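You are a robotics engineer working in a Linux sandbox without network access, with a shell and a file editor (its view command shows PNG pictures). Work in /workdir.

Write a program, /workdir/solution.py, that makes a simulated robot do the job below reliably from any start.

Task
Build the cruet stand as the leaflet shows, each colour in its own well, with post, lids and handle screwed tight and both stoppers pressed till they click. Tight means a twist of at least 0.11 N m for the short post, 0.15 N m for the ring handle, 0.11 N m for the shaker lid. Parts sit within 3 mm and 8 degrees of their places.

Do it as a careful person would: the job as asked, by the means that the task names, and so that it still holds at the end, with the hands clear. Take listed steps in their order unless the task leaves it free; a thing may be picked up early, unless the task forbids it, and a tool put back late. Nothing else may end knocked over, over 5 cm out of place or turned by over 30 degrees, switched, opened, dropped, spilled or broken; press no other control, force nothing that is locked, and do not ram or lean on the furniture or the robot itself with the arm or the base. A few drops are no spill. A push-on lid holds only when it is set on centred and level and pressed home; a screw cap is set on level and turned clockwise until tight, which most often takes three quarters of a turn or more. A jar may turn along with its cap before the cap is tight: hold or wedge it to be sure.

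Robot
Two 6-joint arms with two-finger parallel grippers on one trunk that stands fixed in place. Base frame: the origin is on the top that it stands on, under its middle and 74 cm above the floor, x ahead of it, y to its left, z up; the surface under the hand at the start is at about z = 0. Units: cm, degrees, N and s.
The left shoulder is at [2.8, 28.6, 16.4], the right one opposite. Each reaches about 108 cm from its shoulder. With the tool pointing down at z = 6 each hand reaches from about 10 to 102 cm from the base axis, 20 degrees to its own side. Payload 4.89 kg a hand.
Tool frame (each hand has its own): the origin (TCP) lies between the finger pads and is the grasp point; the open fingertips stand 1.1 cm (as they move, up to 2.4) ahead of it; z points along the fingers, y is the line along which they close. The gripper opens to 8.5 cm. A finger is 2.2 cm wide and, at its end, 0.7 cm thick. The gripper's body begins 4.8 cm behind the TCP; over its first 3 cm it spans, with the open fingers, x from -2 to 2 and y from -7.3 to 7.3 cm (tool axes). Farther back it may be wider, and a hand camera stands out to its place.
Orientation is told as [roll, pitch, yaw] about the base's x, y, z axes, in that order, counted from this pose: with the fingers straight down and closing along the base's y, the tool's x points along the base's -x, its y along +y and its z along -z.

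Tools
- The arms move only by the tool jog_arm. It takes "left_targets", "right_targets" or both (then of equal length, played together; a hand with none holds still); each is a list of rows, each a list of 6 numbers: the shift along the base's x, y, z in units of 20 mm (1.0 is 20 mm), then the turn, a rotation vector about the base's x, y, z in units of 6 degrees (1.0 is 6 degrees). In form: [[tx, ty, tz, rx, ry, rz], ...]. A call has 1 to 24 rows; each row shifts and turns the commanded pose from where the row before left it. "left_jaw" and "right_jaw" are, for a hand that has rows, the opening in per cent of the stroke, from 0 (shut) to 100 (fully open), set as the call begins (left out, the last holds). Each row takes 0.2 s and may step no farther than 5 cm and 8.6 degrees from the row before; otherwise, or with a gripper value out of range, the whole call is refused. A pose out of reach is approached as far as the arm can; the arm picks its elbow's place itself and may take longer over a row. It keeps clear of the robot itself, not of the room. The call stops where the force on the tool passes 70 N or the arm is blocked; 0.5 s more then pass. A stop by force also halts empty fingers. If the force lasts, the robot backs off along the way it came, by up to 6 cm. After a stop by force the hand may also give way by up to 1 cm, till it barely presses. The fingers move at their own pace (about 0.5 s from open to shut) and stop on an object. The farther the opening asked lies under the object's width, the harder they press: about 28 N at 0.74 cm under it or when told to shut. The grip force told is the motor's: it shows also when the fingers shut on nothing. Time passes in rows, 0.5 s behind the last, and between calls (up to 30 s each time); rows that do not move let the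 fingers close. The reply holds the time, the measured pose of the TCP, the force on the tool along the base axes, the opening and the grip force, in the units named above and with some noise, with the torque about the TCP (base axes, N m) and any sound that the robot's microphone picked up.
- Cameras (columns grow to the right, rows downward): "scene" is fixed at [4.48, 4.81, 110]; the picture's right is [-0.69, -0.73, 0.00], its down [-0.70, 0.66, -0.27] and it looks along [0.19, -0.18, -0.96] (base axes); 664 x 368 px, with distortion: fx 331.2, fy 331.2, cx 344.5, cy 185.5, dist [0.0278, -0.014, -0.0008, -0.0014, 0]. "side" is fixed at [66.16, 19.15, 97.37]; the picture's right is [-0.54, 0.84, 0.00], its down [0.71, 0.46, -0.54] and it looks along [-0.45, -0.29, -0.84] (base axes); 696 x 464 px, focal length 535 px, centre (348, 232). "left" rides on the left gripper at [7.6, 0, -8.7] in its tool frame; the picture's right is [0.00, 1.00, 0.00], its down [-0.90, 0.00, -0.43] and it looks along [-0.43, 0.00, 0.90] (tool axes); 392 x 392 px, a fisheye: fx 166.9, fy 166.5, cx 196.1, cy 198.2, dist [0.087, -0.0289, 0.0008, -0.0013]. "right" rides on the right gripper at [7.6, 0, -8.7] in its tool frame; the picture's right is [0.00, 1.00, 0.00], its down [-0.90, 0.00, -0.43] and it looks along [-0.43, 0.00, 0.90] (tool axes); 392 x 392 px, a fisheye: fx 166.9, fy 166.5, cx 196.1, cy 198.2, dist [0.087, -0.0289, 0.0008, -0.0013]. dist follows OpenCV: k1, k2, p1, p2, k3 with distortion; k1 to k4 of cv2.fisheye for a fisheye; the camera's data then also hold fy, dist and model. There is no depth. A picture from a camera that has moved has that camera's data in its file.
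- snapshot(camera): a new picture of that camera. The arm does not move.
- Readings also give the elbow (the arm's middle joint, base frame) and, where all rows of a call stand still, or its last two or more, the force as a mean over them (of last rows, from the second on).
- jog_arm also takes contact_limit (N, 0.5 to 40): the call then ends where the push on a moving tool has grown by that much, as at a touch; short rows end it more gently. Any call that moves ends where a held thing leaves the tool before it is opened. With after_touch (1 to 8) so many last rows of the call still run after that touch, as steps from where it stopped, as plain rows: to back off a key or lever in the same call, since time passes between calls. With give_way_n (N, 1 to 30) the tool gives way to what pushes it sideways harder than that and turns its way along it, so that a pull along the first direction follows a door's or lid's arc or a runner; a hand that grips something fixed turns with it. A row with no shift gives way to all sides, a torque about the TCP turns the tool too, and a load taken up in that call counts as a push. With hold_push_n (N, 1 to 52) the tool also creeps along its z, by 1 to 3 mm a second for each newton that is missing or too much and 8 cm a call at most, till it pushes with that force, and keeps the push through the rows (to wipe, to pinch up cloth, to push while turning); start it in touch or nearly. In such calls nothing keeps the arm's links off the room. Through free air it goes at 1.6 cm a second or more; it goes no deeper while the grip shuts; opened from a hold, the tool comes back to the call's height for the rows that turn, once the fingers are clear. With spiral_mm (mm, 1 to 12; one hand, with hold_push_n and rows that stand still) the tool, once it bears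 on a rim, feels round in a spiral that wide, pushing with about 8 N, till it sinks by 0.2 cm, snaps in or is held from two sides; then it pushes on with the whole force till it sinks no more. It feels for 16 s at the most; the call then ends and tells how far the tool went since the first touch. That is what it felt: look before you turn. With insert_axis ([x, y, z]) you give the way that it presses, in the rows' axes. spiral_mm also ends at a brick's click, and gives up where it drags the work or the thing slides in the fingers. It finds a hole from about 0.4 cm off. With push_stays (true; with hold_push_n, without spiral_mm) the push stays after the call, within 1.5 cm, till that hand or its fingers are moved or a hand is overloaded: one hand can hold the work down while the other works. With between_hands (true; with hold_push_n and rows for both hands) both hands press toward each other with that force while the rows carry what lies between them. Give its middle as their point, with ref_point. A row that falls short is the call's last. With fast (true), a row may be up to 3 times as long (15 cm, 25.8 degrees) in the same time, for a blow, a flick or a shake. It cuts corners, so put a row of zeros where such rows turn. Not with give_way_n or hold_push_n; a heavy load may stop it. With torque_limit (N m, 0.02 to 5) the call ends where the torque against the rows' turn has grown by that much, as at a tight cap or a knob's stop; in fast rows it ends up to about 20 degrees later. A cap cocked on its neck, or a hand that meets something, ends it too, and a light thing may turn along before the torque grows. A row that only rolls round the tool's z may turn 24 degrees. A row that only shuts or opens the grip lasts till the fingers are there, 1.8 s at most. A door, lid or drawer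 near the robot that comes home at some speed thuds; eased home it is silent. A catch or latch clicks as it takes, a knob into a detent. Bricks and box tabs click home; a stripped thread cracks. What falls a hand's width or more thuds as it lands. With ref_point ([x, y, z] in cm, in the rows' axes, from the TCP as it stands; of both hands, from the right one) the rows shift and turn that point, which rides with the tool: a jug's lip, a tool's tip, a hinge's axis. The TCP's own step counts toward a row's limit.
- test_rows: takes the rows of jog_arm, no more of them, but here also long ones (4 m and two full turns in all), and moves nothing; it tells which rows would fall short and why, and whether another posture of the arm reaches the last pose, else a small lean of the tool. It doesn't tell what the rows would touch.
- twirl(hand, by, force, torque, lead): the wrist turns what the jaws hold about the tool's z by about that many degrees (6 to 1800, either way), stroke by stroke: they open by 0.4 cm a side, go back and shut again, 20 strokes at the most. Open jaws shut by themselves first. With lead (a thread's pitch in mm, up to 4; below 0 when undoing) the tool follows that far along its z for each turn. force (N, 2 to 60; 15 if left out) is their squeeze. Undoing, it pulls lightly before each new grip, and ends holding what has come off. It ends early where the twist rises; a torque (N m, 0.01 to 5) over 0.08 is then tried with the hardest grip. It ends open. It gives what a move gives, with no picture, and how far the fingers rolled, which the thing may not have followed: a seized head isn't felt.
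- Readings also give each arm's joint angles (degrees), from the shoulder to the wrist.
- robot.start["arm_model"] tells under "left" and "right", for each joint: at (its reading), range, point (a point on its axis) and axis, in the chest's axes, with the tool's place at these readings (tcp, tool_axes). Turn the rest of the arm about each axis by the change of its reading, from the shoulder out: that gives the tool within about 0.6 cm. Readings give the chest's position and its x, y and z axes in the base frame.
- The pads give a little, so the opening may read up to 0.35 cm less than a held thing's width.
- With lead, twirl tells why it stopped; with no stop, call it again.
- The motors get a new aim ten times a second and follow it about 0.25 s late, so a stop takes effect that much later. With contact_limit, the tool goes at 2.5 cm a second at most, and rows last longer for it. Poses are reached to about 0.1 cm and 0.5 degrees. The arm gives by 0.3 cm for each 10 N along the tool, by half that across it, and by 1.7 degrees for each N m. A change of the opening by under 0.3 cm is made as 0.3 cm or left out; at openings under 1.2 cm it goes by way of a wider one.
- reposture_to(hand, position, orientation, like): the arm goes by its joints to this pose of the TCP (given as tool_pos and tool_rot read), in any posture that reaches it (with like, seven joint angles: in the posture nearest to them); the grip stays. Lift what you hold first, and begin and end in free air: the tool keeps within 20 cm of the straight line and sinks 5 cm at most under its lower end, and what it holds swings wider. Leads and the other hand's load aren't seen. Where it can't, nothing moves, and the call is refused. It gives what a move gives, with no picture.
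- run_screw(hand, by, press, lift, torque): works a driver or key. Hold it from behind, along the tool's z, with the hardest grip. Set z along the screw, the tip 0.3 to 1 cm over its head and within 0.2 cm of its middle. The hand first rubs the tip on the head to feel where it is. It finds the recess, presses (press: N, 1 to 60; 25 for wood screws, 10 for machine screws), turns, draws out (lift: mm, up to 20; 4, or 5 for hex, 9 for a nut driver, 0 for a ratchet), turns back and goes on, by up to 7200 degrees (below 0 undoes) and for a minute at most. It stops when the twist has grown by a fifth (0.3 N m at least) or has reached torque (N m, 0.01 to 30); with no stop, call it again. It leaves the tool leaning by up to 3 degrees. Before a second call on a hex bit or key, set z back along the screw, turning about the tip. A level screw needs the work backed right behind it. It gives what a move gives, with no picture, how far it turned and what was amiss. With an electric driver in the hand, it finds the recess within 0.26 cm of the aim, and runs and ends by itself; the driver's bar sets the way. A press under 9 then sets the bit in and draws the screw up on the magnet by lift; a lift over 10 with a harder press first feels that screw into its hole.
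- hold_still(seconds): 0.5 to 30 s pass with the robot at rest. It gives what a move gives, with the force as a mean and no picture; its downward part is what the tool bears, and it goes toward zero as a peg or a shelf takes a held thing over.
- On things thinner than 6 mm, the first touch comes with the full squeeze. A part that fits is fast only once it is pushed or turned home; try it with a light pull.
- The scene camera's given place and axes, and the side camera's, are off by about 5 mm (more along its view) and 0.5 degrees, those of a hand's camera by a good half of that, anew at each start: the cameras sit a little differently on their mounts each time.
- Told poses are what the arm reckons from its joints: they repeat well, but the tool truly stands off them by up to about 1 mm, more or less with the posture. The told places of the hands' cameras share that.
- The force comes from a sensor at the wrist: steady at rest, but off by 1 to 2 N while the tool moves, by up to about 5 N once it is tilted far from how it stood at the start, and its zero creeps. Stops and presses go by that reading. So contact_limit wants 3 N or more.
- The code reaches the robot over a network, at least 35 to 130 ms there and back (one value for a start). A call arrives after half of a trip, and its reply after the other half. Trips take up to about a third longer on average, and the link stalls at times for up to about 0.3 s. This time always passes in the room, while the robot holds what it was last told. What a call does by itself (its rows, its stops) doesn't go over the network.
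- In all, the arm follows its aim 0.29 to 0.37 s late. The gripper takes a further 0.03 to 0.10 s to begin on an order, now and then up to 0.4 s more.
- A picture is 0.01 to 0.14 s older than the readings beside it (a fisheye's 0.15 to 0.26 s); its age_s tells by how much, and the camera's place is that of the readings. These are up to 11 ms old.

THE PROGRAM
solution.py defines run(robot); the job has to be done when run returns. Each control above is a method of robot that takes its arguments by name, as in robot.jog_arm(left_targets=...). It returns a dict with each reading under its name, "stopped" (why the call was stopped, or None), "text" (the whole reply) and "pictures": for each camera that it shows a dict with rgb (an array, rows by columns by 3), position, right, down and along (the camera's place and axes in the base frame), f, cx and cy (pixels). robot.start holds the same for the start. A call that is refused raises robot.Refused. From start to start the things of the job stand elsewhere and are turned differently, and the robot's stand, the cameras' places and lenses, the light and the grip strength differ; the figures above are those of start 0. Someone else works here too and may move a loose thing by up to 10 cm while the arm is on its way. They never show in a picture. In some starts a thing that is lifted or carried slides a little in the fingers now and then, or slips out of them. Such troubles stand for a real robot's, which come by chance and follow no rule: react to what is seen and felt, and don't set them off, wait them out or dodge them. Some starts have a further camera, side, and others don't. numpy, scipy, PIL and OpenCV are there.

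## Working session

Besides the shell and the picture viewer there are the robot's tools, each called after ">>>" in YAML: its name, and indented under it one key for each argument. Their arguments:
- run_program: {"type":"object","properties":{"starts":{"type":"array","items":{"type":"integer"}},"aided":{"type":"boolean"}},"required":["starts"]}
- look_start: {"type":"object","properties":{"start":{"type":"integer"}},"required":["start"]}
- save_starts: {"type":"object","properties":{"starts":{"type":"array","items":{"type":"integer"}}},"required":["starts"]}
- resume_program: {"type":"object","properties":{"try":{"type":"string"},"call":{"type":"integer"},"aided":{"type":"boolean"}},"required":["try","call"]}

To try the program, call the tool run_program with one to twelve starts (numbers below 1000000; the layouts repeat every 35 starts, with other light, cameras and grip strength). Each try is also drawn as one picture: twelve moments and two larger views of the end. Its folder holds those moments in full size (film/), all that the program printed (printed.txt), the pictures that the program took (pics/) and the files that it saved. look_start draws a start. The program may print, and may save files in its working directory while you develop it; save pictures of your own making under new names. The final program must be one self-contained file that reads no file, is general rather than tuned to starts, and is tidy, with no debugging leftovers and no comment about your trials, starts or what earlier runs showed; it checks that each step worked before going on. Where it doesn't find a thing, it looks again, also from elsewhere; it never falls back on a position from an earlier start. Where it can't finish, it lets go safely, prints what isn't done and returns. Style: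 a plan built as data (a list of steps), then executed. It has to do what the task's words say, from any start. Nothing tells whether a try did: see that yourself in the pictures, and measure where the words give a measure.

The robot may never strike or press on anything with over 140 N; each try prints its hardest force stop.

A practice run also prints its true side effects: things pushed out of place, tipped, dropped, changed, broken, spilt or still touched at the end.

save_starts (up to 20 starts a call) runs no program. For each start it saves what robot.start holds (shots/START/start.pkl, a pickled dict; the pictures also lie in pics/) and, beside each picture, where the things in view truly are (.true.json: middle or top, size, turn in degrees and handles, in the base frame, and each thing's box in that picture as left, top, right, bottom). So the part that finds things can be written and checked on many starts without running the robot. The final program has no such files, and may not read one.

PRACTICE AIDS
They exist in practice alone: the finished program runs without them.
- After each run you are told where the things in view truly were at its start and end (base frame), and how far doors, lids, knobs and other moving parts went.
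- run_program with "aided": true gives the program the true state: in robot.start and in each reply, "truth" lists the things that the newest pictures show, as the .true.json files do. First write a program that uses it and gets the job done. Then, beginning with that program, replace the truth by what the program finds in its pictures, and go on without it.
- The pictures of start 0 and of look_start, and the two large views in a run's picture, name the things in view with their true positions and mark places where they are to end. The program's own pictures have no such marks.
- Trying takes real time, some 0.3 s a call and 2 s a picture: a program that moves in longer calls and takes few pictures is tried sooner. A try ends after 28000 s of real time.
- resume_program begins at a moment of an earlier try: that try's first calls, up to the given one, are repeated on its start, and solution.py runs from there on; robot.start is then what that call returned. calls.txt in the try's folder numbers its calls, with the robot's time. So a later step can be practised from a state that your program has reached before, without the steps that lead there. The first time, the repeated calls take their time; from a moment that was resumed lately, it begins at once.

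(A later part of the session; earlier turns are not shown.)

```bash
cd /workdir; ls; wc -l src/*; cat tmp/cfg.json; cat dev/harness.py
```

```text
bak
dev
pics
runs
shots
solution.py
src
start0
tmp
    11 src/00_head.py
   148 src/10_geometry.py
   110 src/20_robot.py
   197 src/30_parts.py
   247 src/40_vision.py
    97 src/45_edges.py
   272 src/50_arm.py
    99 src/60_cell.py
   259 src/70_eyes.py
   261 src/80_skills.py
   289 src/85_fitting.py
    54 src/90_plan.py
  2044 total
{"drop":[3,["post","plate","cup","cup","pepper","salt","lid 1","lid 2","lid 1","vinegar","oil","stopper 1","stopper 2","handle"]]}
# ---- dev harness
import os,json,pickle,time,sys
exec(open('/workdir/dev/aid.py').read().split('def take_truth')[0])
np.set_printoptions(precision=2,suppress=True,linewidth=170)
CFG=json.load(open('/workdir/tmp/cfg.json'))
class Proxy:
    def __init__(s,robot,n=0): s.r=robot; s.n=n; s.start=robot.start; s.Refused=robot.Refused; s.truth={}; s.clock=0; s.f=open('trace.txt','w',buffering=1); s.last=None; s.B=None; s.e=None
    def __getattr__(s,name):
        f=getattr(s.r,name)
        def call(**kw):
            s.n+=1; r=f(**kw); s.clock=r.get('clock',s.clock)
            if name=='snapshot': s.last=r.get('truth'); s.on_snap(r,kw)
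            if 'left the tool' in str(r.get('stopped')): print('   LEFT',s.n,sys._getframe(3).f_code.co_name,sys._getframe(4).f_code.co_name,sys._getframe(5).f_code.co_name,[r[h+'_tool_pos'] for h in('left','right') if h+'_targets' in kw])
            if name=='test_rows' and 'short' in r['text']: s.f.write(f"{s.n} TEST {r['text'][:500]!r}\n")
            if name=='jog_arm' and ('reach' in r['text'] or r['stopped'] and 'asked' not in r['stopped']): s.f.write(f"{s.n} STOP {r['stopped']} {[l for l in r['text'].splitlines() if 'reach' in l]} q{r['left_joint angles']} {r['right_joint angles']}\n")
            if name=='jog_arm':
                h='left' if 'left_targets' in kw else 'right'
                ex=['TOUCH' if 'changed by as' in l else l[-110:] for l in r['text'].split('\n') if not l.startswith(('left','right','chest','clock','stops so far'))]
                st=[]; fr=sys._getframe(2)
                while fr and len(st)<8 and fr.f_code.co_name!='carry_out': st.append(fr.f_code.co_name); fr=fr.f_back
                s.f.write(f"{s.n} {s.clock:.0f} {'<'.join([x for x in st[1:] if x not in('go','shift','g')][:3])} {h[0]} {r[h+'_tool_pos']} {r[h+'_tool_rot']} w{r[h+'_width']} F{r[h+'_wrist_force']} T{r[h+'_wrist_torque']} {ex or ''}\n")
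                B=s.B; arm=B and B.cell.arms[h=='right']
                if arm and arm.load and CFG.get('watch') and 'truth' in r:
                    s.n+=1; s.last=s.r.snapshot(camera=h)['truth']; arm.read(r); e=true_of(s,arm.load,arm.load_pose,True)
                    if s.e is None or s.e[0] is not arm.load: s.e=(arm.load,np.zeros(4))
                    if e is not None: e[:3]=(e[:3]@arm.pose.R).round(1)
                    if e is None or s.e[1] is None or np.abs(e-s.e[1])[:3].max()>.3 or abs(e[3]-s.e[1][3])>2.5:
                        if e is not None or s.e[1] is not None: print('   SLIDE',s.n,'t%.0f'%s.clock,arm.load.name,[x for x in st[1:] if x not in('go','shift','g')][:2],'z%.1f'%arm.pose.p[2],'w',arm.width,s.e[1],'->',e)
                        s.e=(arm.load,e)
                elif arm and not arm.load and not arm.other.load: s.e=None
                for l in ex:
                    if 'heard' in l and 'snap' not in l: print('   ',s.n,l)
            return r
        return call
    def on_snap(s,r,kw):
        fr=sys._getframe(3); s.f.write(f"{s.n} snap {kw['camera']} {fr.f_code.co_name}\n")
def true_of(P,th,pose,raw=False):
    n=th.name.split()[0]; L=[t for t in (P.last or []) if TRUE_NAMES.get(t['name'])==n]
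    if not L or pose is None: return None
    c=pose(UP*th.kind.height/2); t=min(L,key=lambda t:np.linalg.norm(c-t['centre']))
    if raw: return np.r_[np.array(t['centre'])-c,t['tilt']-np.degrees(np.arccos(np.clip(pose.R[2,2],-1,1)))].round(1)
    return f"{th.name} err{c-np.array(t['centre'])} tilt{t['tilt']} dyaw{wrap(pose.yaw-t['yaw']):.0f}"
def pk(p): return None if p is None else (p.p,p.R)
def up(p): return None if p is None else Pose(*p)
def dump(B):
    c=B.cell
    return dict(things={n:{k:(pk(v) if k=='pose' else v) for k,v in vars(t).items() if k not in('kind','name')} for n,t in B.things.items()},outline=c.outline,wall=c.wall,cruise=c.cruise,fallen=[n for n,t in B.things.items() if t.kind in c.fallen],
        mounts=[pk(B.eyes.mounts[a]) for a in c.arms],cal=[a in B.eyes.calibrated for a in c.arms],model=c.robot.start['arm_model'])
def restore(B,D):
    c=B.cell; c.outline,c.wall,c.cruise=D['outline'],D['wall'],D['cruise']
    c.fallen={KINDS[n] for n in D.get('fallen',())}
    for n,d in D['things'].items():
        for k,v in d.items(): setattr(B.things[n],k,up(v) if k=='pose' else v)
    for a,m,k in zip(c.arms,D['mounts'],D['cal']):
        B.eyes.mounts[a]=up(m)
        if k: B.eyes.calibrated.add(a)
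def hook(cls,name,after):
    f=getattr(cls,name)
    def g(s,*a,**k):
        r=f(s,*a,**k); after(s,r,*a,**k); return r
    setattr(cls,name,g)
_carry_out,_run=carry_out,run
def run(robot):
    global Builder,carry_out,PLAN
    first=0; D=None; P=Proxy(robot)
    if 'arm_model' not in robot.start or robot.start['clock']>0 or CFG.get('fresh'):
        t,first=CFG['resume']; D=pickle.load(open(f'/workdir/runs/{t}/state{first}.pkl','rb'))
        if not CFG.get('fresh'): P.n=D['n']; robot.start['arm_model']=D['model']
    def log(*a): P.f.write('# '+' '.join(map(str,a))+'\n')
    def shot(s,v,arm,*a,**k):
        if P.last:
            for e in s.cell.arms:
                if e.load: log('inhand',true_of(P,e.load,e.load_pose))
    hook(Eyes,'shoot',shot)
    VI=open('views.pkl','wb'); vinit=View.__init__
    def vi(s,picture,mount,balls,solids):
        vinit(s,picture,mount,balls,solids); fr=sys._getframe(1); st=[]
        while fr and fr.f_code.co_name!='carry_out': st.append(fr.f_code.co_name); fr=fr.f_back
        pickle.dump(dict(n=P.n,picture=picture,mount=pk(mount),balls=balls,solids=[(pk(x.pose),x.half) for x in solids],truth=P.last,stack=st,
            things={n:(pk(t.pose),t.fitted) for n,t in P.B.things.items()}),VI); VI.flush()
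    View.__init__=vi
    hook(Arm,'rest',lambda a,r: np.linalg.norm(a.aim.p-a.pose.p)>.13 and log('AIMOFF',a.aim.p-a.pose.p))
    hook(Eyes,'check',lambda s,r,arm,place,part=None,view=None: part and log('check',r,true_of(P,part,part.pose)))
    hook(Eyes,'match_again',lambda s,m,views,th,*a: log('  match',th.name,'q%.2f s%.2f'%(m.quality,m.seen),(m.pose.p-th.pose.p)[:2]) if m.quality<.45 or np.linalg.norm(m.pose.p-th.pose.p)>.5 else 0)
    hook(Rim,'fit',lambda s,r,views,masks,pose,*a,**k: log('rim',len(views),r.pose.p-pose.p,'dyaw %.1f close %d/%d play %.2f'%(wrap(r.pose.yaw-pose.yaw),r.close,r.in_sight,r.play)))
    hook(Eyes,'measure_stand',lambda s,r,arm,*a,**k: log('stand',true_of(P,s.cell.foot,s.cell.foot.pose),true_of(P,s.cell.plate,s.cell.plate.pose)))
    hook(Builder,'screw_tight',lambda s,r,*a: log('twist',r))
    hook(Builder,'press_on',lambda s,r,*a: log('press height %.2f'%r))
    hook(Arm,'slid',lambda a,r,d: print('    slid',P.n,a.load.name,'%.2f'%d))
    init=Builder.__init__
    def binit(s,r):
        init(s,r); P.B=s
        if D: restore(s,D)
    Builder.__init__=binit
    import builtins,traceback
    def pr(*a,**k):
        e=sys.exc_info()[1]; log('PRINT',*a); builtins.print(*a,**k)
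        if e is not None and not isinstance(e,Trouble): builtins.print(traceback.format_exc()[-900:])
    globals()['print']=pr
    hook(Handler,'feel_way_up',lambda s,r,part: log('felt',r,true_of(P,part,part.pose),part.way))
    import random; rnd=random.Random(time.time()); DROP=set(rnd.sample(CFG['drop'][1],CFG['drop'][0])) if 'drop' in CFG else set()
    fol=Arm.follow
    def follow(s,legs,goal,opening):
        if s.load and s.load.name in DROP and np.linalg.norm(s.pose.p-goal.p)>6:
            DROP.discard(s.load.name); q=np.concatenate(legs); ps=s.poses(q); d=np.r_[0,np.cumsum([a.distance(b) for a,b in zip(ps,ps[1:])])]
            k=int(np.clip(np.searchsorted(d,rnd.uniform(0,.9)*d[-1]),2,len(q)-2)); fol(s,[q[:k]],ps[k-1],None); part=s.load; part.last=s.load_pose.p; s.load=s.hold=None
            rest=ps[k-1].line_to(ps[min(k+5,len(q)-1)],3,7); s.jog(rest+rest[-1:]*3,min(s.width+1.0,STROKE)); s.grip(0); s.cell.fallen.add(part.kind)
            s.rest(); P.n+=1; T=P.r.snapshot(camera=s.side)['truth']; c=s.cell.foot.pose.p
            print('   DROP',P.n,part.name,part.last.round(),'stand',c[:2].round(),'->',[(t['centre'],t['tilt']) for t in T if TRUE_NAMES.get(t['name'])==part.name.split()[0]])
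            raise Trouble('dropped')
        fol(s,legs,goal,opening)
    Arm.follow=follow
    full=PLAN; PLAN=full[first:CFG.get('stop',99)]; marks=[]
    def carry_out(b,step):
        k=full.index(step); d=dump(b); d['n']=P.n; pickle.dump(d,open(f'state{k}.pkl','wb')); log('STEP',k,step.aim); marks.append(f'{k}:{P.n}')
        if CFG.get('do'): exec(CFG["do"],{**globals(),"B":b,"P":P}); return False
        return _carry_out(b,step)
    t0=time.time()
    try: _run(P)
    finally: print('calls',*marks,'end',P.n,'robot %d s real %d s'%(P.clock,time.time()-t0))
```

```bash
cd /workdir; cat src/00* src/10* src/20* src/30*
```

```text
"""Builds the cruet stand: finds the parts with the hand cameras, then works through PLAN."""

import itertools
from contextlib import suppress
from copy import copy
from dataclasses import dataclass, replace

import cv2
import numpy as np
from scipy import ndimage, optimize
from scipy.spatial.transform import Rotation
# ----------------------------------------------------------------------------- geometry

UP = np.array([0.0, 0.0, 1.0])
DOWN = np.diag([-1.0, 1.0, -1.0])
YAWS = np.arange(0.0, 360, 15)


def heading(deg):
    """Level unit vector(s) at an angle from the base's x."""
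    a = np.radians(deg)
    return np.stack([np.cos(a), np.sin(a), np.zeros_like(a)], -1)


def bearing(v):
    return float(np.degrees(np.arctan2(v[1], v[0])))


def wrap(deg, period=360.0):
    return (deg + period / 2) % period - period / 2


def turn(axis, deg):
    return Rotation.from_rotvec(np.asarray(axis, float) * deg, degrees=True).as_matrix()


def tool_axes(yaw, tilt=0.0):
    """Tool axes with the wrist leaning by `tilt` toward `yaw`; the camera is on the far side."""
    return turn(UP, yaw) @ turn([0, 1, 0], tilt) @ DOWN


def at_height(p, z):
    return np.array([p[0], p[1], z], float)


def ramp(x, low, high):
    return np.clip((x - low) / (high - low), 0, 1)


def unit(v):
    return v / np.linalg.norm(v, axis=-1, keepdims=True)


class Pose:
    """A place and three axes (the columns of R)."""

    def __init__(self, p, R=None):
        self.p = np.array(p, float)
        self.R = np.eye(3) if R is None else np.array(R, float)

    def __matmul__(self, other):
        return Pose(self.p + self.R @ other.p, self.R @ other.R)

    def __call__(self, points):
        return np.asarray(points, float) @ self.R.T + self.p

    def inverse(self):
        return Pose(-self.R.T @ self.p, self.R.T)

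    def shifted(self, d):
        return Pose(self.p + d, self.R)

    def turned(self, axis, deg, about=None):
        T, c = turn(axis, deg), self.p if about is None else about
        return Pose(c + T @ (self.p - c), T @ self.R)

    def step_to(self, other):
        """Shift (cm) and rotation vector (degrees) that lead to the other pose."""
        return other.p - self.p, Rotation.from_matrix(other.R @ self.R.T).as_rotvec(degrees=True)

    def distance(self, other):
        """A measure in cm in which six degrees count as one."""
        return np.linalg.norm(self.p - other.p) + 6.75 * np.linalg.norm(self.R - other.R)

    def line_to(self, other, cm, deg):
        d, w = self.step_to(other)
        n = max(1, int(np.ceil(max(np.linalg.norm(d) / cm, np.linalg.norm(w) / deg))))
        return [Pose(self.p + d * k / n, turn(w, k / n) @ self.R) for k in range(1, n + 1)]

    @property
    def yaw(self):
        return bearing(self.R[:, 0])


class Solid:
    """A box (three half sizes) or a cylinder along z (radius, half length)."""

    def __init__(self, pose, half, colour='grey'):
        self.pose, self.half, self.colour = pose, np.array(half, float), colour

    def moved(self, pose):
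        return Solid(pose @ self.pose, self.half, self.colour)

    @property
    def area(self):
        """Of its largest outline."""
        return 4 * np.prod(np.sort(self.half)[-2:])

    def skin(self, margin):
        """Points on the edges of the solid, grown by a margin."""
        half = self.half + margin
        if len(half) == 2:
            points = heading(np.arange(0.0, 360, 22.5))[:, None] * half[0] + np.linspace(-UP, UP, 2 + int(half[1] / 4)) * half[1]
        else:
            points = np.array(list(itertools.product((-1, -0.5, 0, 0.5, 1), repeat=3))) * half
        return self.pose(points.reshape(-1, 3))

    def distance(self, points):
        q = np.abs((points - self.pose.p) @ self.pose.R)
        if len(self.half) == 2:
            q = np.stack([np.hypot(q[..., 0], q[..., 1]), q[..., 2]], -1)
        q = q - self.half
        return np.linalg.norm(np.maximum(q, 0), axis=-1) + np.minimum(q.max(-1), 0)


def rod(a, b, radius, colour='grey'):
    a, b = np.array(a, float), np.array(b, float)
    z = unit(b - a)
    x = unit(np.cross([0.6, 0.8, 0.01], z))
    return Solid(Pose((a + b) / 2, np.stack([x, np.cross(z, x), z], 1)), [radius, np.linalg.norm(b - a) / 2], colour)


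def box(x, y, z, colour='grey'):
    spans = np.array([x, y, z], float)
    return Solid(Pose(spans.mean(1)), np.ptp(spans, axis=1) / 2, colour)


def beads(a, b, radius, n):
    """n balls (x, y, z, radius) from a to b; a and b may be arrays of points."""
    t = np.linspace(0, 1, n)[:, None]
    p = np.asarray(a, float)[..., None, :] * (1 - t) + np.asarray(b, float)[..., None, :] * t
    return np.concatenate([p, np.full(p.shape[:-1] + (1,), radius)], -1)


def carried(balls, p, R):
    """Balls given in a frame, as they stand for each of many poses of that frame."""
    centres = np.einsum('nij,kj->nki', R, balls[:, :3]) + p[:, None]
    return np.concatenate([centres, np.broadcast_to(balls[:, 3:], centres.shape[:2] + (1,))], -1)


def clearance(balls, solids):
    """The least gap between the balls (poses x balls x 4) and the solids, for each pose."""
    gap = np.full(len(balls), 10.0)
    centres, radii = balls[..., :3], balls[..., 3]
    low, high = centres.min((0, 1)), centres.max((0, 1))
    for solid in solids:
        if np.linalg.norm(solid.pose.p - np.clip(solid.pose.p, low, high)) < np.linalg.norm(solid.half) + radii.max() + 5:
            gap = np.minimum(gap, (solid.distance(centres) - radii).min(1))
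    return gap
# ----------------------------------------------------------------------------- the robot's shape

STROKE = 8.53
CAMERA = np.array([7.6, 0.0, -8.7])
TRUNK = [rod([0, 0, 0], [0, 0, 10], 5.4), box([-11, 7.5], [-3.2, 3.2], [8, 13]), rod([0, 0, 11], [-20, 0, 100], 2.8)]


def fingertip(opening):
    """How far the fingertips stand ahead of the TCP."""
    return float(np.interp(opening, [0, 1.72, 3.44, 5.12, 6.84, STROKE], [2.39, 2.43, 2.34, 2.05, 1.67, 1.07]))


def finger_balls(opening):
    tip, pad, balls = fingertip(opening), opening / 2, []
    for s in (-1, 1):
        for x in (-0.78, 0, 0.78):
            balls.append(beads([x, s * (pad + 0.37), tip - 0.35], [x, s * (pad + 0.45), tip - 1.6], 0.38, 3))
        for x in (-0.6, 0.6):
            balls.append(beads([x, s * (pad + 0.6), tip - 2.3], [x, s * (pad + 0.8), tip - 3.4], 0.6, 2))
        balls.append(beads([0, s * (pad + 0.7), tip - 1.1], [0, s * (pad + 1.0), tip - 3.2], 0.6, 3))
    return np.concatenate(balls)


def palm_balls(opening):
    """The fingers' links, the gripper's body and the camera."""
    tip, pad, balls = fingertip(opening), opening / 2, []
    knuckle = np.interp(opening, [0, STROKE / 2, STROKE], [-6.3, -7.3, -8.7])
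    for s in (-1, 1):
        joint = [0, s * (pad + 2.5), tip - 5.1]
        balls.append(beads([0, s * (pad + 1.5), tip - 4.5], joint, 1.1, 2))
        balls.append(beads(joint, [0, s * 5.9, knuckle], 1.15, 4)[1:])
        for x in (-1.2, 1.2):
            balls.append(beads([x, s * (pad + 0.8), tip - 4.3], [x, s * 1.3, -7.0], 0.85, 4))
    balls.append(beads([0, 0, -8.8], [0, 0, -14.0], 4.2, 3))
    balls.append(beads([4.0, 0, -13.0], [6.5, 0, -11.5], 1.6, 2))
    balls.append(beads([8.0, -0.8, -9.9], [8.0, 0.8, -9.9], 2.4, 2))
    return np.concatenate(balls)


class Kinematics:
    """One arm with the elbow up. The left arm is worked out as the mirror image of a right one."""

    def __init__(self, model, chest):
        point, axis = np.array(model['point']), np.array(model['axis'])
        self.mirror = np.array([1.0, -np.sign(point[0, 1]), 1.0])
        self.base = point[0] + chest

        def across(i, j):
            return np.linalg.norm(np.cross(point[j] - point[i], axis[1]))

        self.upper, self.fore = across(1, 3), across(3, 4)
        self.side = abs((point[5] - point[0]) @ axis[1])
        self.link = abs((point[6] - point[5]) @ axis[5])
        self.length = abs((np.array(model['tcp']) - point[5]) @ axis[6])
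        self.low, self.high = np.delete(np.array(model['range']), 2, axis=0).T

    @staticmethod
    def _plane(psi):
        zero = np.zeros_like(psi)
        return np.stack([np.cos(psi), np.sin(psi), zero], -1), np.stack([-np.sin(psi), np.cos(psi), zero], -1)

    def joints(self, p, R):
        """Joint angles (degrees) for many poses; NaN where a pose is out of reach."""
        x, z = R[:, :, 0] * self.mirror, R[:, :, 2] * self.mirror
        wrist = (p - self.base) * self.mirror - self.length * z
        with np.errstate(invalid='ignore'):
            psi = np.arctan2(wrist[:, 1], wrist[:, 0]) - np.arcsin(self.side / np.hypot(wrist[:, 0], wrist[:, 1]))
            out, lateral = self._plane(psi)
            slope = np.arctan2((z * out).sum(1), z[:, 2]) % (2 * np.pi) - np.pi / 2
            r = (wrist * out).sum(1) - self.link * np.sin(slope)
            h = wrist[:, 2] - self.link * np.cos(slope)
            elbow = np.arccos((r * r + h * h - self.upper ** 2 - self.fore ** 2) / (2 * self.upper * self.fore))
        lift = np.arctan2(r, h) - np.arctan2(self.fore * np.sin(elbow), self.upper + self.fore * np.cos(elbow))
        back = -(np.sin(slope)[:, None] * out + np.cos(slope)[:, None] * UP)
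        roll = np.arctan2((np.cross(back, x) * z).sum(1), (back * x).sum(1))
        swing = np.arccos(np.clip((z * lateral).sum(1), -1, 1))
        return np.degrees(np.stack([psi, lift, elbow, lift + elbow + np.pi / 2 - slope, swing, roll], 1))

    def chain(self, q):
        """Tool places, tool axes and the links' balls for many sets of joint angles."""
        psi, lift, elbow, bend, swing, roll = np.radians(q).T
        out, lateral = self._plane(psi)

        def along(angle):
            return np.sin(angle)[:, None] * out + np.cos(angle)[:, None] * UP

        slope = lift + elbow + np.pi / 2 - bend
        d = along(slope)
        z = np.cos(swing)[:, None] * lateral + np.sin(swing)[:, None] * along(slope + np.pi / 2)
        x = -np.cos(roll)[:, None] * d - np.sin(roll)[:, None] * np.cross(z, d)
        e = self.upper * along(lift)
        w1 = e + self.fore * along(lift + elbow)
        w2 = w1 + self.side * lateral
        w3 = w2 + self.link * d
        balls = np.concatenate([
            beads(5 * lateral, 15.5 * lateral, 6.1, 4),
            beads(13.8 * lateral + 0.15 * e, 13.8 * lateral + 0.85 * e, 5.4, 7),
            beads(e + 15 * lateral, e, 6.4, 4),
            beads(e + 0.15 * (w1 - e), w1, 4.6, 8),
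            beads(w1 - 2 * lateral, w2, 4.4, 5),
            beads(w2 - 2.5 * d, w3, 4.4, 4),
            beads(w3 - 2.5 * z, w3 + 8 * z, 4.4, 4)], 1)
        balls[..., :3] = balls[..., :3] * self.mirror + self.base
        x, z = x * self.mirror, z * self.mirror
        return w3 * self.mirror + self.base + self.length * z, np.stack([x, np.cross(z, x), z], 2), balls

    def slack(self, q):
        """Degrees left to the nearest end of a joint's range, or to the wrist's dead point."""
        room = np.minimum(q - self.low, self.high - q).min(1)
        return np.nan_to_num(np.minimum(room, np.minimum(q[:, 4], 180 - q[:, 4]) - 15), nan=-99.0)
# ----------------------------------------------------------------------------- the parts

def drum(radius, low, high, colour='grey'):
    return Solid(Pose([0, 0, (low + high) / 2]), [radius, (high - low) / 2], colour)


def slab(length, width, low, high, colour='grey'):
    return box([-length / 2, length / 2], [-width / 2, width / 2], [low, high], colour)


@dataclass
class Grip:
    pose: Pose              # of the tool, in the part's frame
    width: float
    play: float = 1.3       # how much wider the fingers come down
    cost: float = 0.0
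    erects: bool = True     # the part can be stood upright in this grip
    spin: float = 0.0       # about a round part's axis, which brings the hand to the side that is up when it lies

    @property
    def opening(self):
        return self.width + self.play

    @property
    def hold(self):
        return self.pose.inverse() @ Pose([0, 0, 0], turn(UP, self.spin))


@dataclass(eq=False)
class Kind:
    """A part's shape in its own frame: z up as it is fitted, the origin under its middle."""
    solids: list
    width: float = 0.0      # between the pads, gripped from above
    tips: float = 0.0       # where the fingertips are then
    top: float = 0.0        # the upper end of what the pads may take in a slanted grip
    rolls: bool = False     # it is round and may lie on its side
    stands: bool = True     # it can stand upright on the table
    shifts: tuple = (-1, 1, 1.65)    # how far along the lying part the fingers may move to find room
    mouth: int = 0          # the open end (1 upper, -1 lower) of a part whose outline is the same either way up
    more_grips: tuple = ()
    holes: tuple = ()
    look: tuple = ()        # what is compared with the pictures, if not the solids

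    @property
    def height(self):
        return max(s.skin(0)[:, 2].max() for s in self.solids)

    @property
    def axis_height(self):
        """Of the part lying on its side."""
        return max(self.width / 2, 0.5)

    @property
    def on_head(self):
        return Pose(UP * self.height, DOWN)

    def resting_ways(self, fallen):
        """The ways of resting on a level top that pictures can tell apart."""
        ways = [Pose([0, 0, 0])] * self.stands + [self.on_head] * (fallen and self is STOPPER)
        return ways + [on_side(UP * self.axis_height, 0)] * (self.rolls and (fallen or self.height > self.width))

    def top_grip(self, yaw):
        return Pose(UP * (self.tips + fingertip(self.width)), tool_axes(yaw))

    def slanted_grip(self, yaw, slant, depth, flip):
        """The tool leans toward `yaw` by `slant`; a corner of the pads passes the axis by `depth`."""
        R = tool_axes(yaw + 180, -slant) if flip else tool_axes(yaw, slant)
        sin, cos = np.sin(np.radians(slant)), np.cos(np.radians(slant))
        z = max(self.top - depth * max(cos, 0) / sin, 0.3 + 2.2 * sin)
        tip = UP * (z - 1.1 * sin) - heading(yaw) * (depth - 1.1 * abs(cos))
        return Pose(tip - R[:, 2] * fingertip(self.width), R)

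    def end_grip(self, lean, side):
        """Of the lying part, by its two ends."""
        R = turn(UP, lean) @ np.array([[side, 0, 0], [0, 0, -1], [0, side, 0]])
        sin, cos, above = abs(np.sin(np.radians(lean))), np.cos(np.radians(lean)), min(self.axis_height - 0.25, 1.0)
        inset = min(above / (sin + cos), 1.1) if lean else 1.1
        tip = UP * self.height / 2 + R[:, 2] * (above - inset * sin) / cos - R[:, 0] * np.sign(R[1, 0]) * (inset - 1.1)
        return Pose(tip - R[:, 2] * fingertip(self.height), R)

    def grips(self, way):
        """Every way to take the part, upright (1), lying (0) or on its head (-1), just to move it."""
        found, flips, depth = [], (False, True), min(self.axis_height - 0.25, 1.3)
        if way > 0:
            found += [Grip(self.top_grip(yaw), self.width) for yaw in YAWS]
            for yaw, (slant, depth), flip in itertools.product(YAWS, ((25, 1.3), (45, 1.3), (60, 1.3), (50, 0.6)), flips):
                found.append(Grip(self.slanted_grip(yaw, slant, depth, flip), self.width, cost=0.008 * slant + 1.3 - depth))
        elif way < 0:
            for yaw, slant, flip in itertools.product(YAWS, (40, 55), flips):
                pose = self.on_head @ self.slanted_grip(90 - yaw, slant, depth, flip)
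                found.append(Grip(pose, self.width, erects=False, spin=yaw))
        else:
            for shift, slant, flip in itertools.product([0, *self.shifts], (30, 45, 60, 70, 90, 115, 135), flips):
                erects = self.stands and slant <= 70 and not shift
                cost = 0.008 * abs(slant - (50 if erects else 90)) + 0.4 * min(abs(shift), 1.65)
                pose = self.slanted_grip(90, slant, depth, flip).shifted(UP * shift)
                found.append(Grip(pose, self.width, cost=cost, erects=erects))
            for shift, lean, side in itertools.product((0, -0.5, 0.5, -0.95, 0.95), (0, 25, -25, 45, -45), (1, -1)):
                if self.height < STROKE - 1.2 and shift * lean <= 0:
                    cost = 0.4 + 0.008 * abs(lean) + 0.8 * abs(shift)
                    found.append(Grip(self.end_grip(lean, side).shifted([shift, 0, 0]), self.height, cost=cost, erects=False))
            found += self.more_grips
        return found + [replace(grip, play=0.7, cost=grip.cost + 0.7) for grip in found]


def ring_pinch(angle):
    """Of the lying handle, with one finger inside the ring and one outside."""
    ring = Pose(UP * RING_HEIGHT, turn([0, 1, 0], angle))
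    tool = Pose([0, fingertip(1.15) - 0.3, RING_RADIUS - 0.23], [[1, 0, 0], [0, 0, -1], [0, 1, 0]])
    return [Grip(ring @ tool.turned([0, 1, 0], flip), 1.15, cost=1.0, erects=False) for flip in (0, 180)]


def shaker(colour):
    return Kind([drum(1.7, 0, 6.0, colour), drum(1.3, 6.0, 7.0, colour)], 3.4, 4.5, 5.4, True)


def cruet(colour):
    return Kind([drum(2.5, 0, 7.6, colour), drum(1.9, 7.6, 9.0, colour), drum(1.25, 9.0, 11.8, colour)],
                5.0, 5.6, 6.8, True)


# Where the leaflet puts each vessel, in the frame of the foot: x, y and the radius of the plate's hole.
WELLS = {'cup': (0.0, 4.1, 1.48), 'pepper': (3.18, -3.58, 1.78), 'salt': (-3.18, -3.58, 1.78),
         'vinegar': (5.28, 2.2, 2.58), 'oil': (-5.28, 2.2, 2.58)}
FOOT_TOP, WELL_FLOOR, PLATE_SEAT, PLATE_TOP, STUD_TOP = 2.0, 1.2, 4.6, 4.9, 7.4
LENGTH, WIDTH, CORNER = 17.6, 12.4, 1.0
RING_HEIGHT, RING_RADIUS = 12.0, 1.9
RING = [[RING_RADIUS * np.sin(a), 0, RING_HEIGHT + RING_RADIUS * np.cos(a)] for a in np.linspace(0, 2 * np.pi, 11)]

LEAFLET = Kind([Solid(Pose([7.7, 0, 12.9], turn([0, 1, 0], 30)), [0.6, 22.0, 15.6]),
                box([4, 21], [-22, 22], [0, 6]), box([12, 21], [-22, 22], [0, 20])],
               look=(box([0, 5], [-21, 21], [0, 0.1], 'white'), box([-2.5, 0], [-24, 24], [0, 0.1], 'mat'),
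                     box([0, 3], [21.5, 24], [0, 0.1], 'mat'), box([0, 3], [-24, -21.5], [0, 0.1], 'mat')))
FOOT = Kind([slab(LENGTH, WIDTH, 0, FOOT_TOP, 'wood'), drum(0.3, FOOT_TOP, 3.2)])
BLOCK = Kind([slab(16.0, 5.6, 0, 2.4, 'wood')], tips=0.8)
PLATE = Kind([slab(LENGTH, WIDTH, 0, 0.3), drum(1.0, 0.3, 1.8)], 2.0, 0.55, 1.8, holes=tuple(WELLS.values()))
POST = Kind([drum(0.9, 0, 2.6), drum(0.3, 2.6, 5.4)], 1.75, 0.6, 2.55, True)
CUP = Kind([drum(1.4, 0, 6.2, 'blue')], 2.8, 4.4, 5.2, True, mouth=1)
LID = Kind([drum(1.64, 0, 1.7)], 3.28, 0.3, 1.3, True, shifts=(), mouth=-1)
STOPPER = Kind([drum(0.68, 0, 1.3, 'wood'), drum(1.25, 1.3, 3.3, 'white')], 2.5, 1.55, 3.2, True)
HANDLE = Kind([drum(0.65, 0, 2.2), drum(0.38, 2.2, RING_HEIGHT - RING_RADIUS)]
              + [rod(a, b, 0.34) for a, b in zip(RING, RING[1:])], 0.68, 10.1, 7.0, True, False, (-2.2, 2.4),
              more_grips=tuple(grip for angle in range(-90, 91, 45) for grip in ring_pinch(angle)))

# Large things come first: they are looked for in this order.
KINDS = {'leaflet': LEAFLET, 'foot': FOOT, 'block': BLOCK, 'plate': PLATE, 'vinegar': cruet('red'),
         'oil': cruet('yellow'), 'cup': CUP, 'pepper': shaker('black'), 'salt': shaker('white'), 'handle': HANDLE,
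         'lid 1': LID, 'lid 2': LID, 'stopper 1': STOPPER, 'stopper 2': STOPPER, 'post': POST}


def on_side(place, yaw):
    """The pose of a part that lies with its top toward `yaw`, its own y pointing up."""
    z = heading(yaw)
    return Pose(place, np.stack([np.cross(UP, z), UP, z], 1))


class Thing:
    def __init__(self, name):
        self.name, self.kind = name, KINDS[name]
        self.pose = None        # in the base frame; None while it is unknown or in a hand
        self.last = None        # where it was when it went missing
        self.fitted = False     # it is part of the stand

    @property
    def way(self):
        """1 upright, 0 lying, -1 on its head."""
        return round(self.pose.R[2, 2])

    @property
    def perched(self):
        """It rests on another thing."""
        return min(self.pose.p[2], self.pose(UP * self.kind.height)[2]) > 0.6 + self.kind.axis_height * (self.way == 0)

    @property
    def middle(self):
        return self.pose(UP * self.kind.height / 2)

    @property
    def top(self):
        return max(s.skin(0)[:, 2].max() for s in self.solids())

    def solids(self):
        return [] if self.pose is None else [s.moved(self.pose) for s in self.kind.solids]

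    def balls(self, pose=Pose([0, 0, 0])):
        """Balls that cover the part in a pose."""
        balls = []
        for s in self.kind.solids:
            if len(s.half) == 2:
                r, h = s.half
                reach = max(h - r / 2, 0)
                balls.append(beads(s.pose(-UP * reach), s.pose(UP * reach), r * 1.1, 1 + int(2 * reach / max(r, 1))))
            else:
                for y in (-1, 0, 1):
                    balls.append(beads(s.pose(s.half * [-1, y, 0]), s.pose(s.half * [1, y, 0]), 1.0, 7))
        balls = np.concatenate(balls)
        return np.c_[pose(balls[:, :3]), balls[:, 3]]
```

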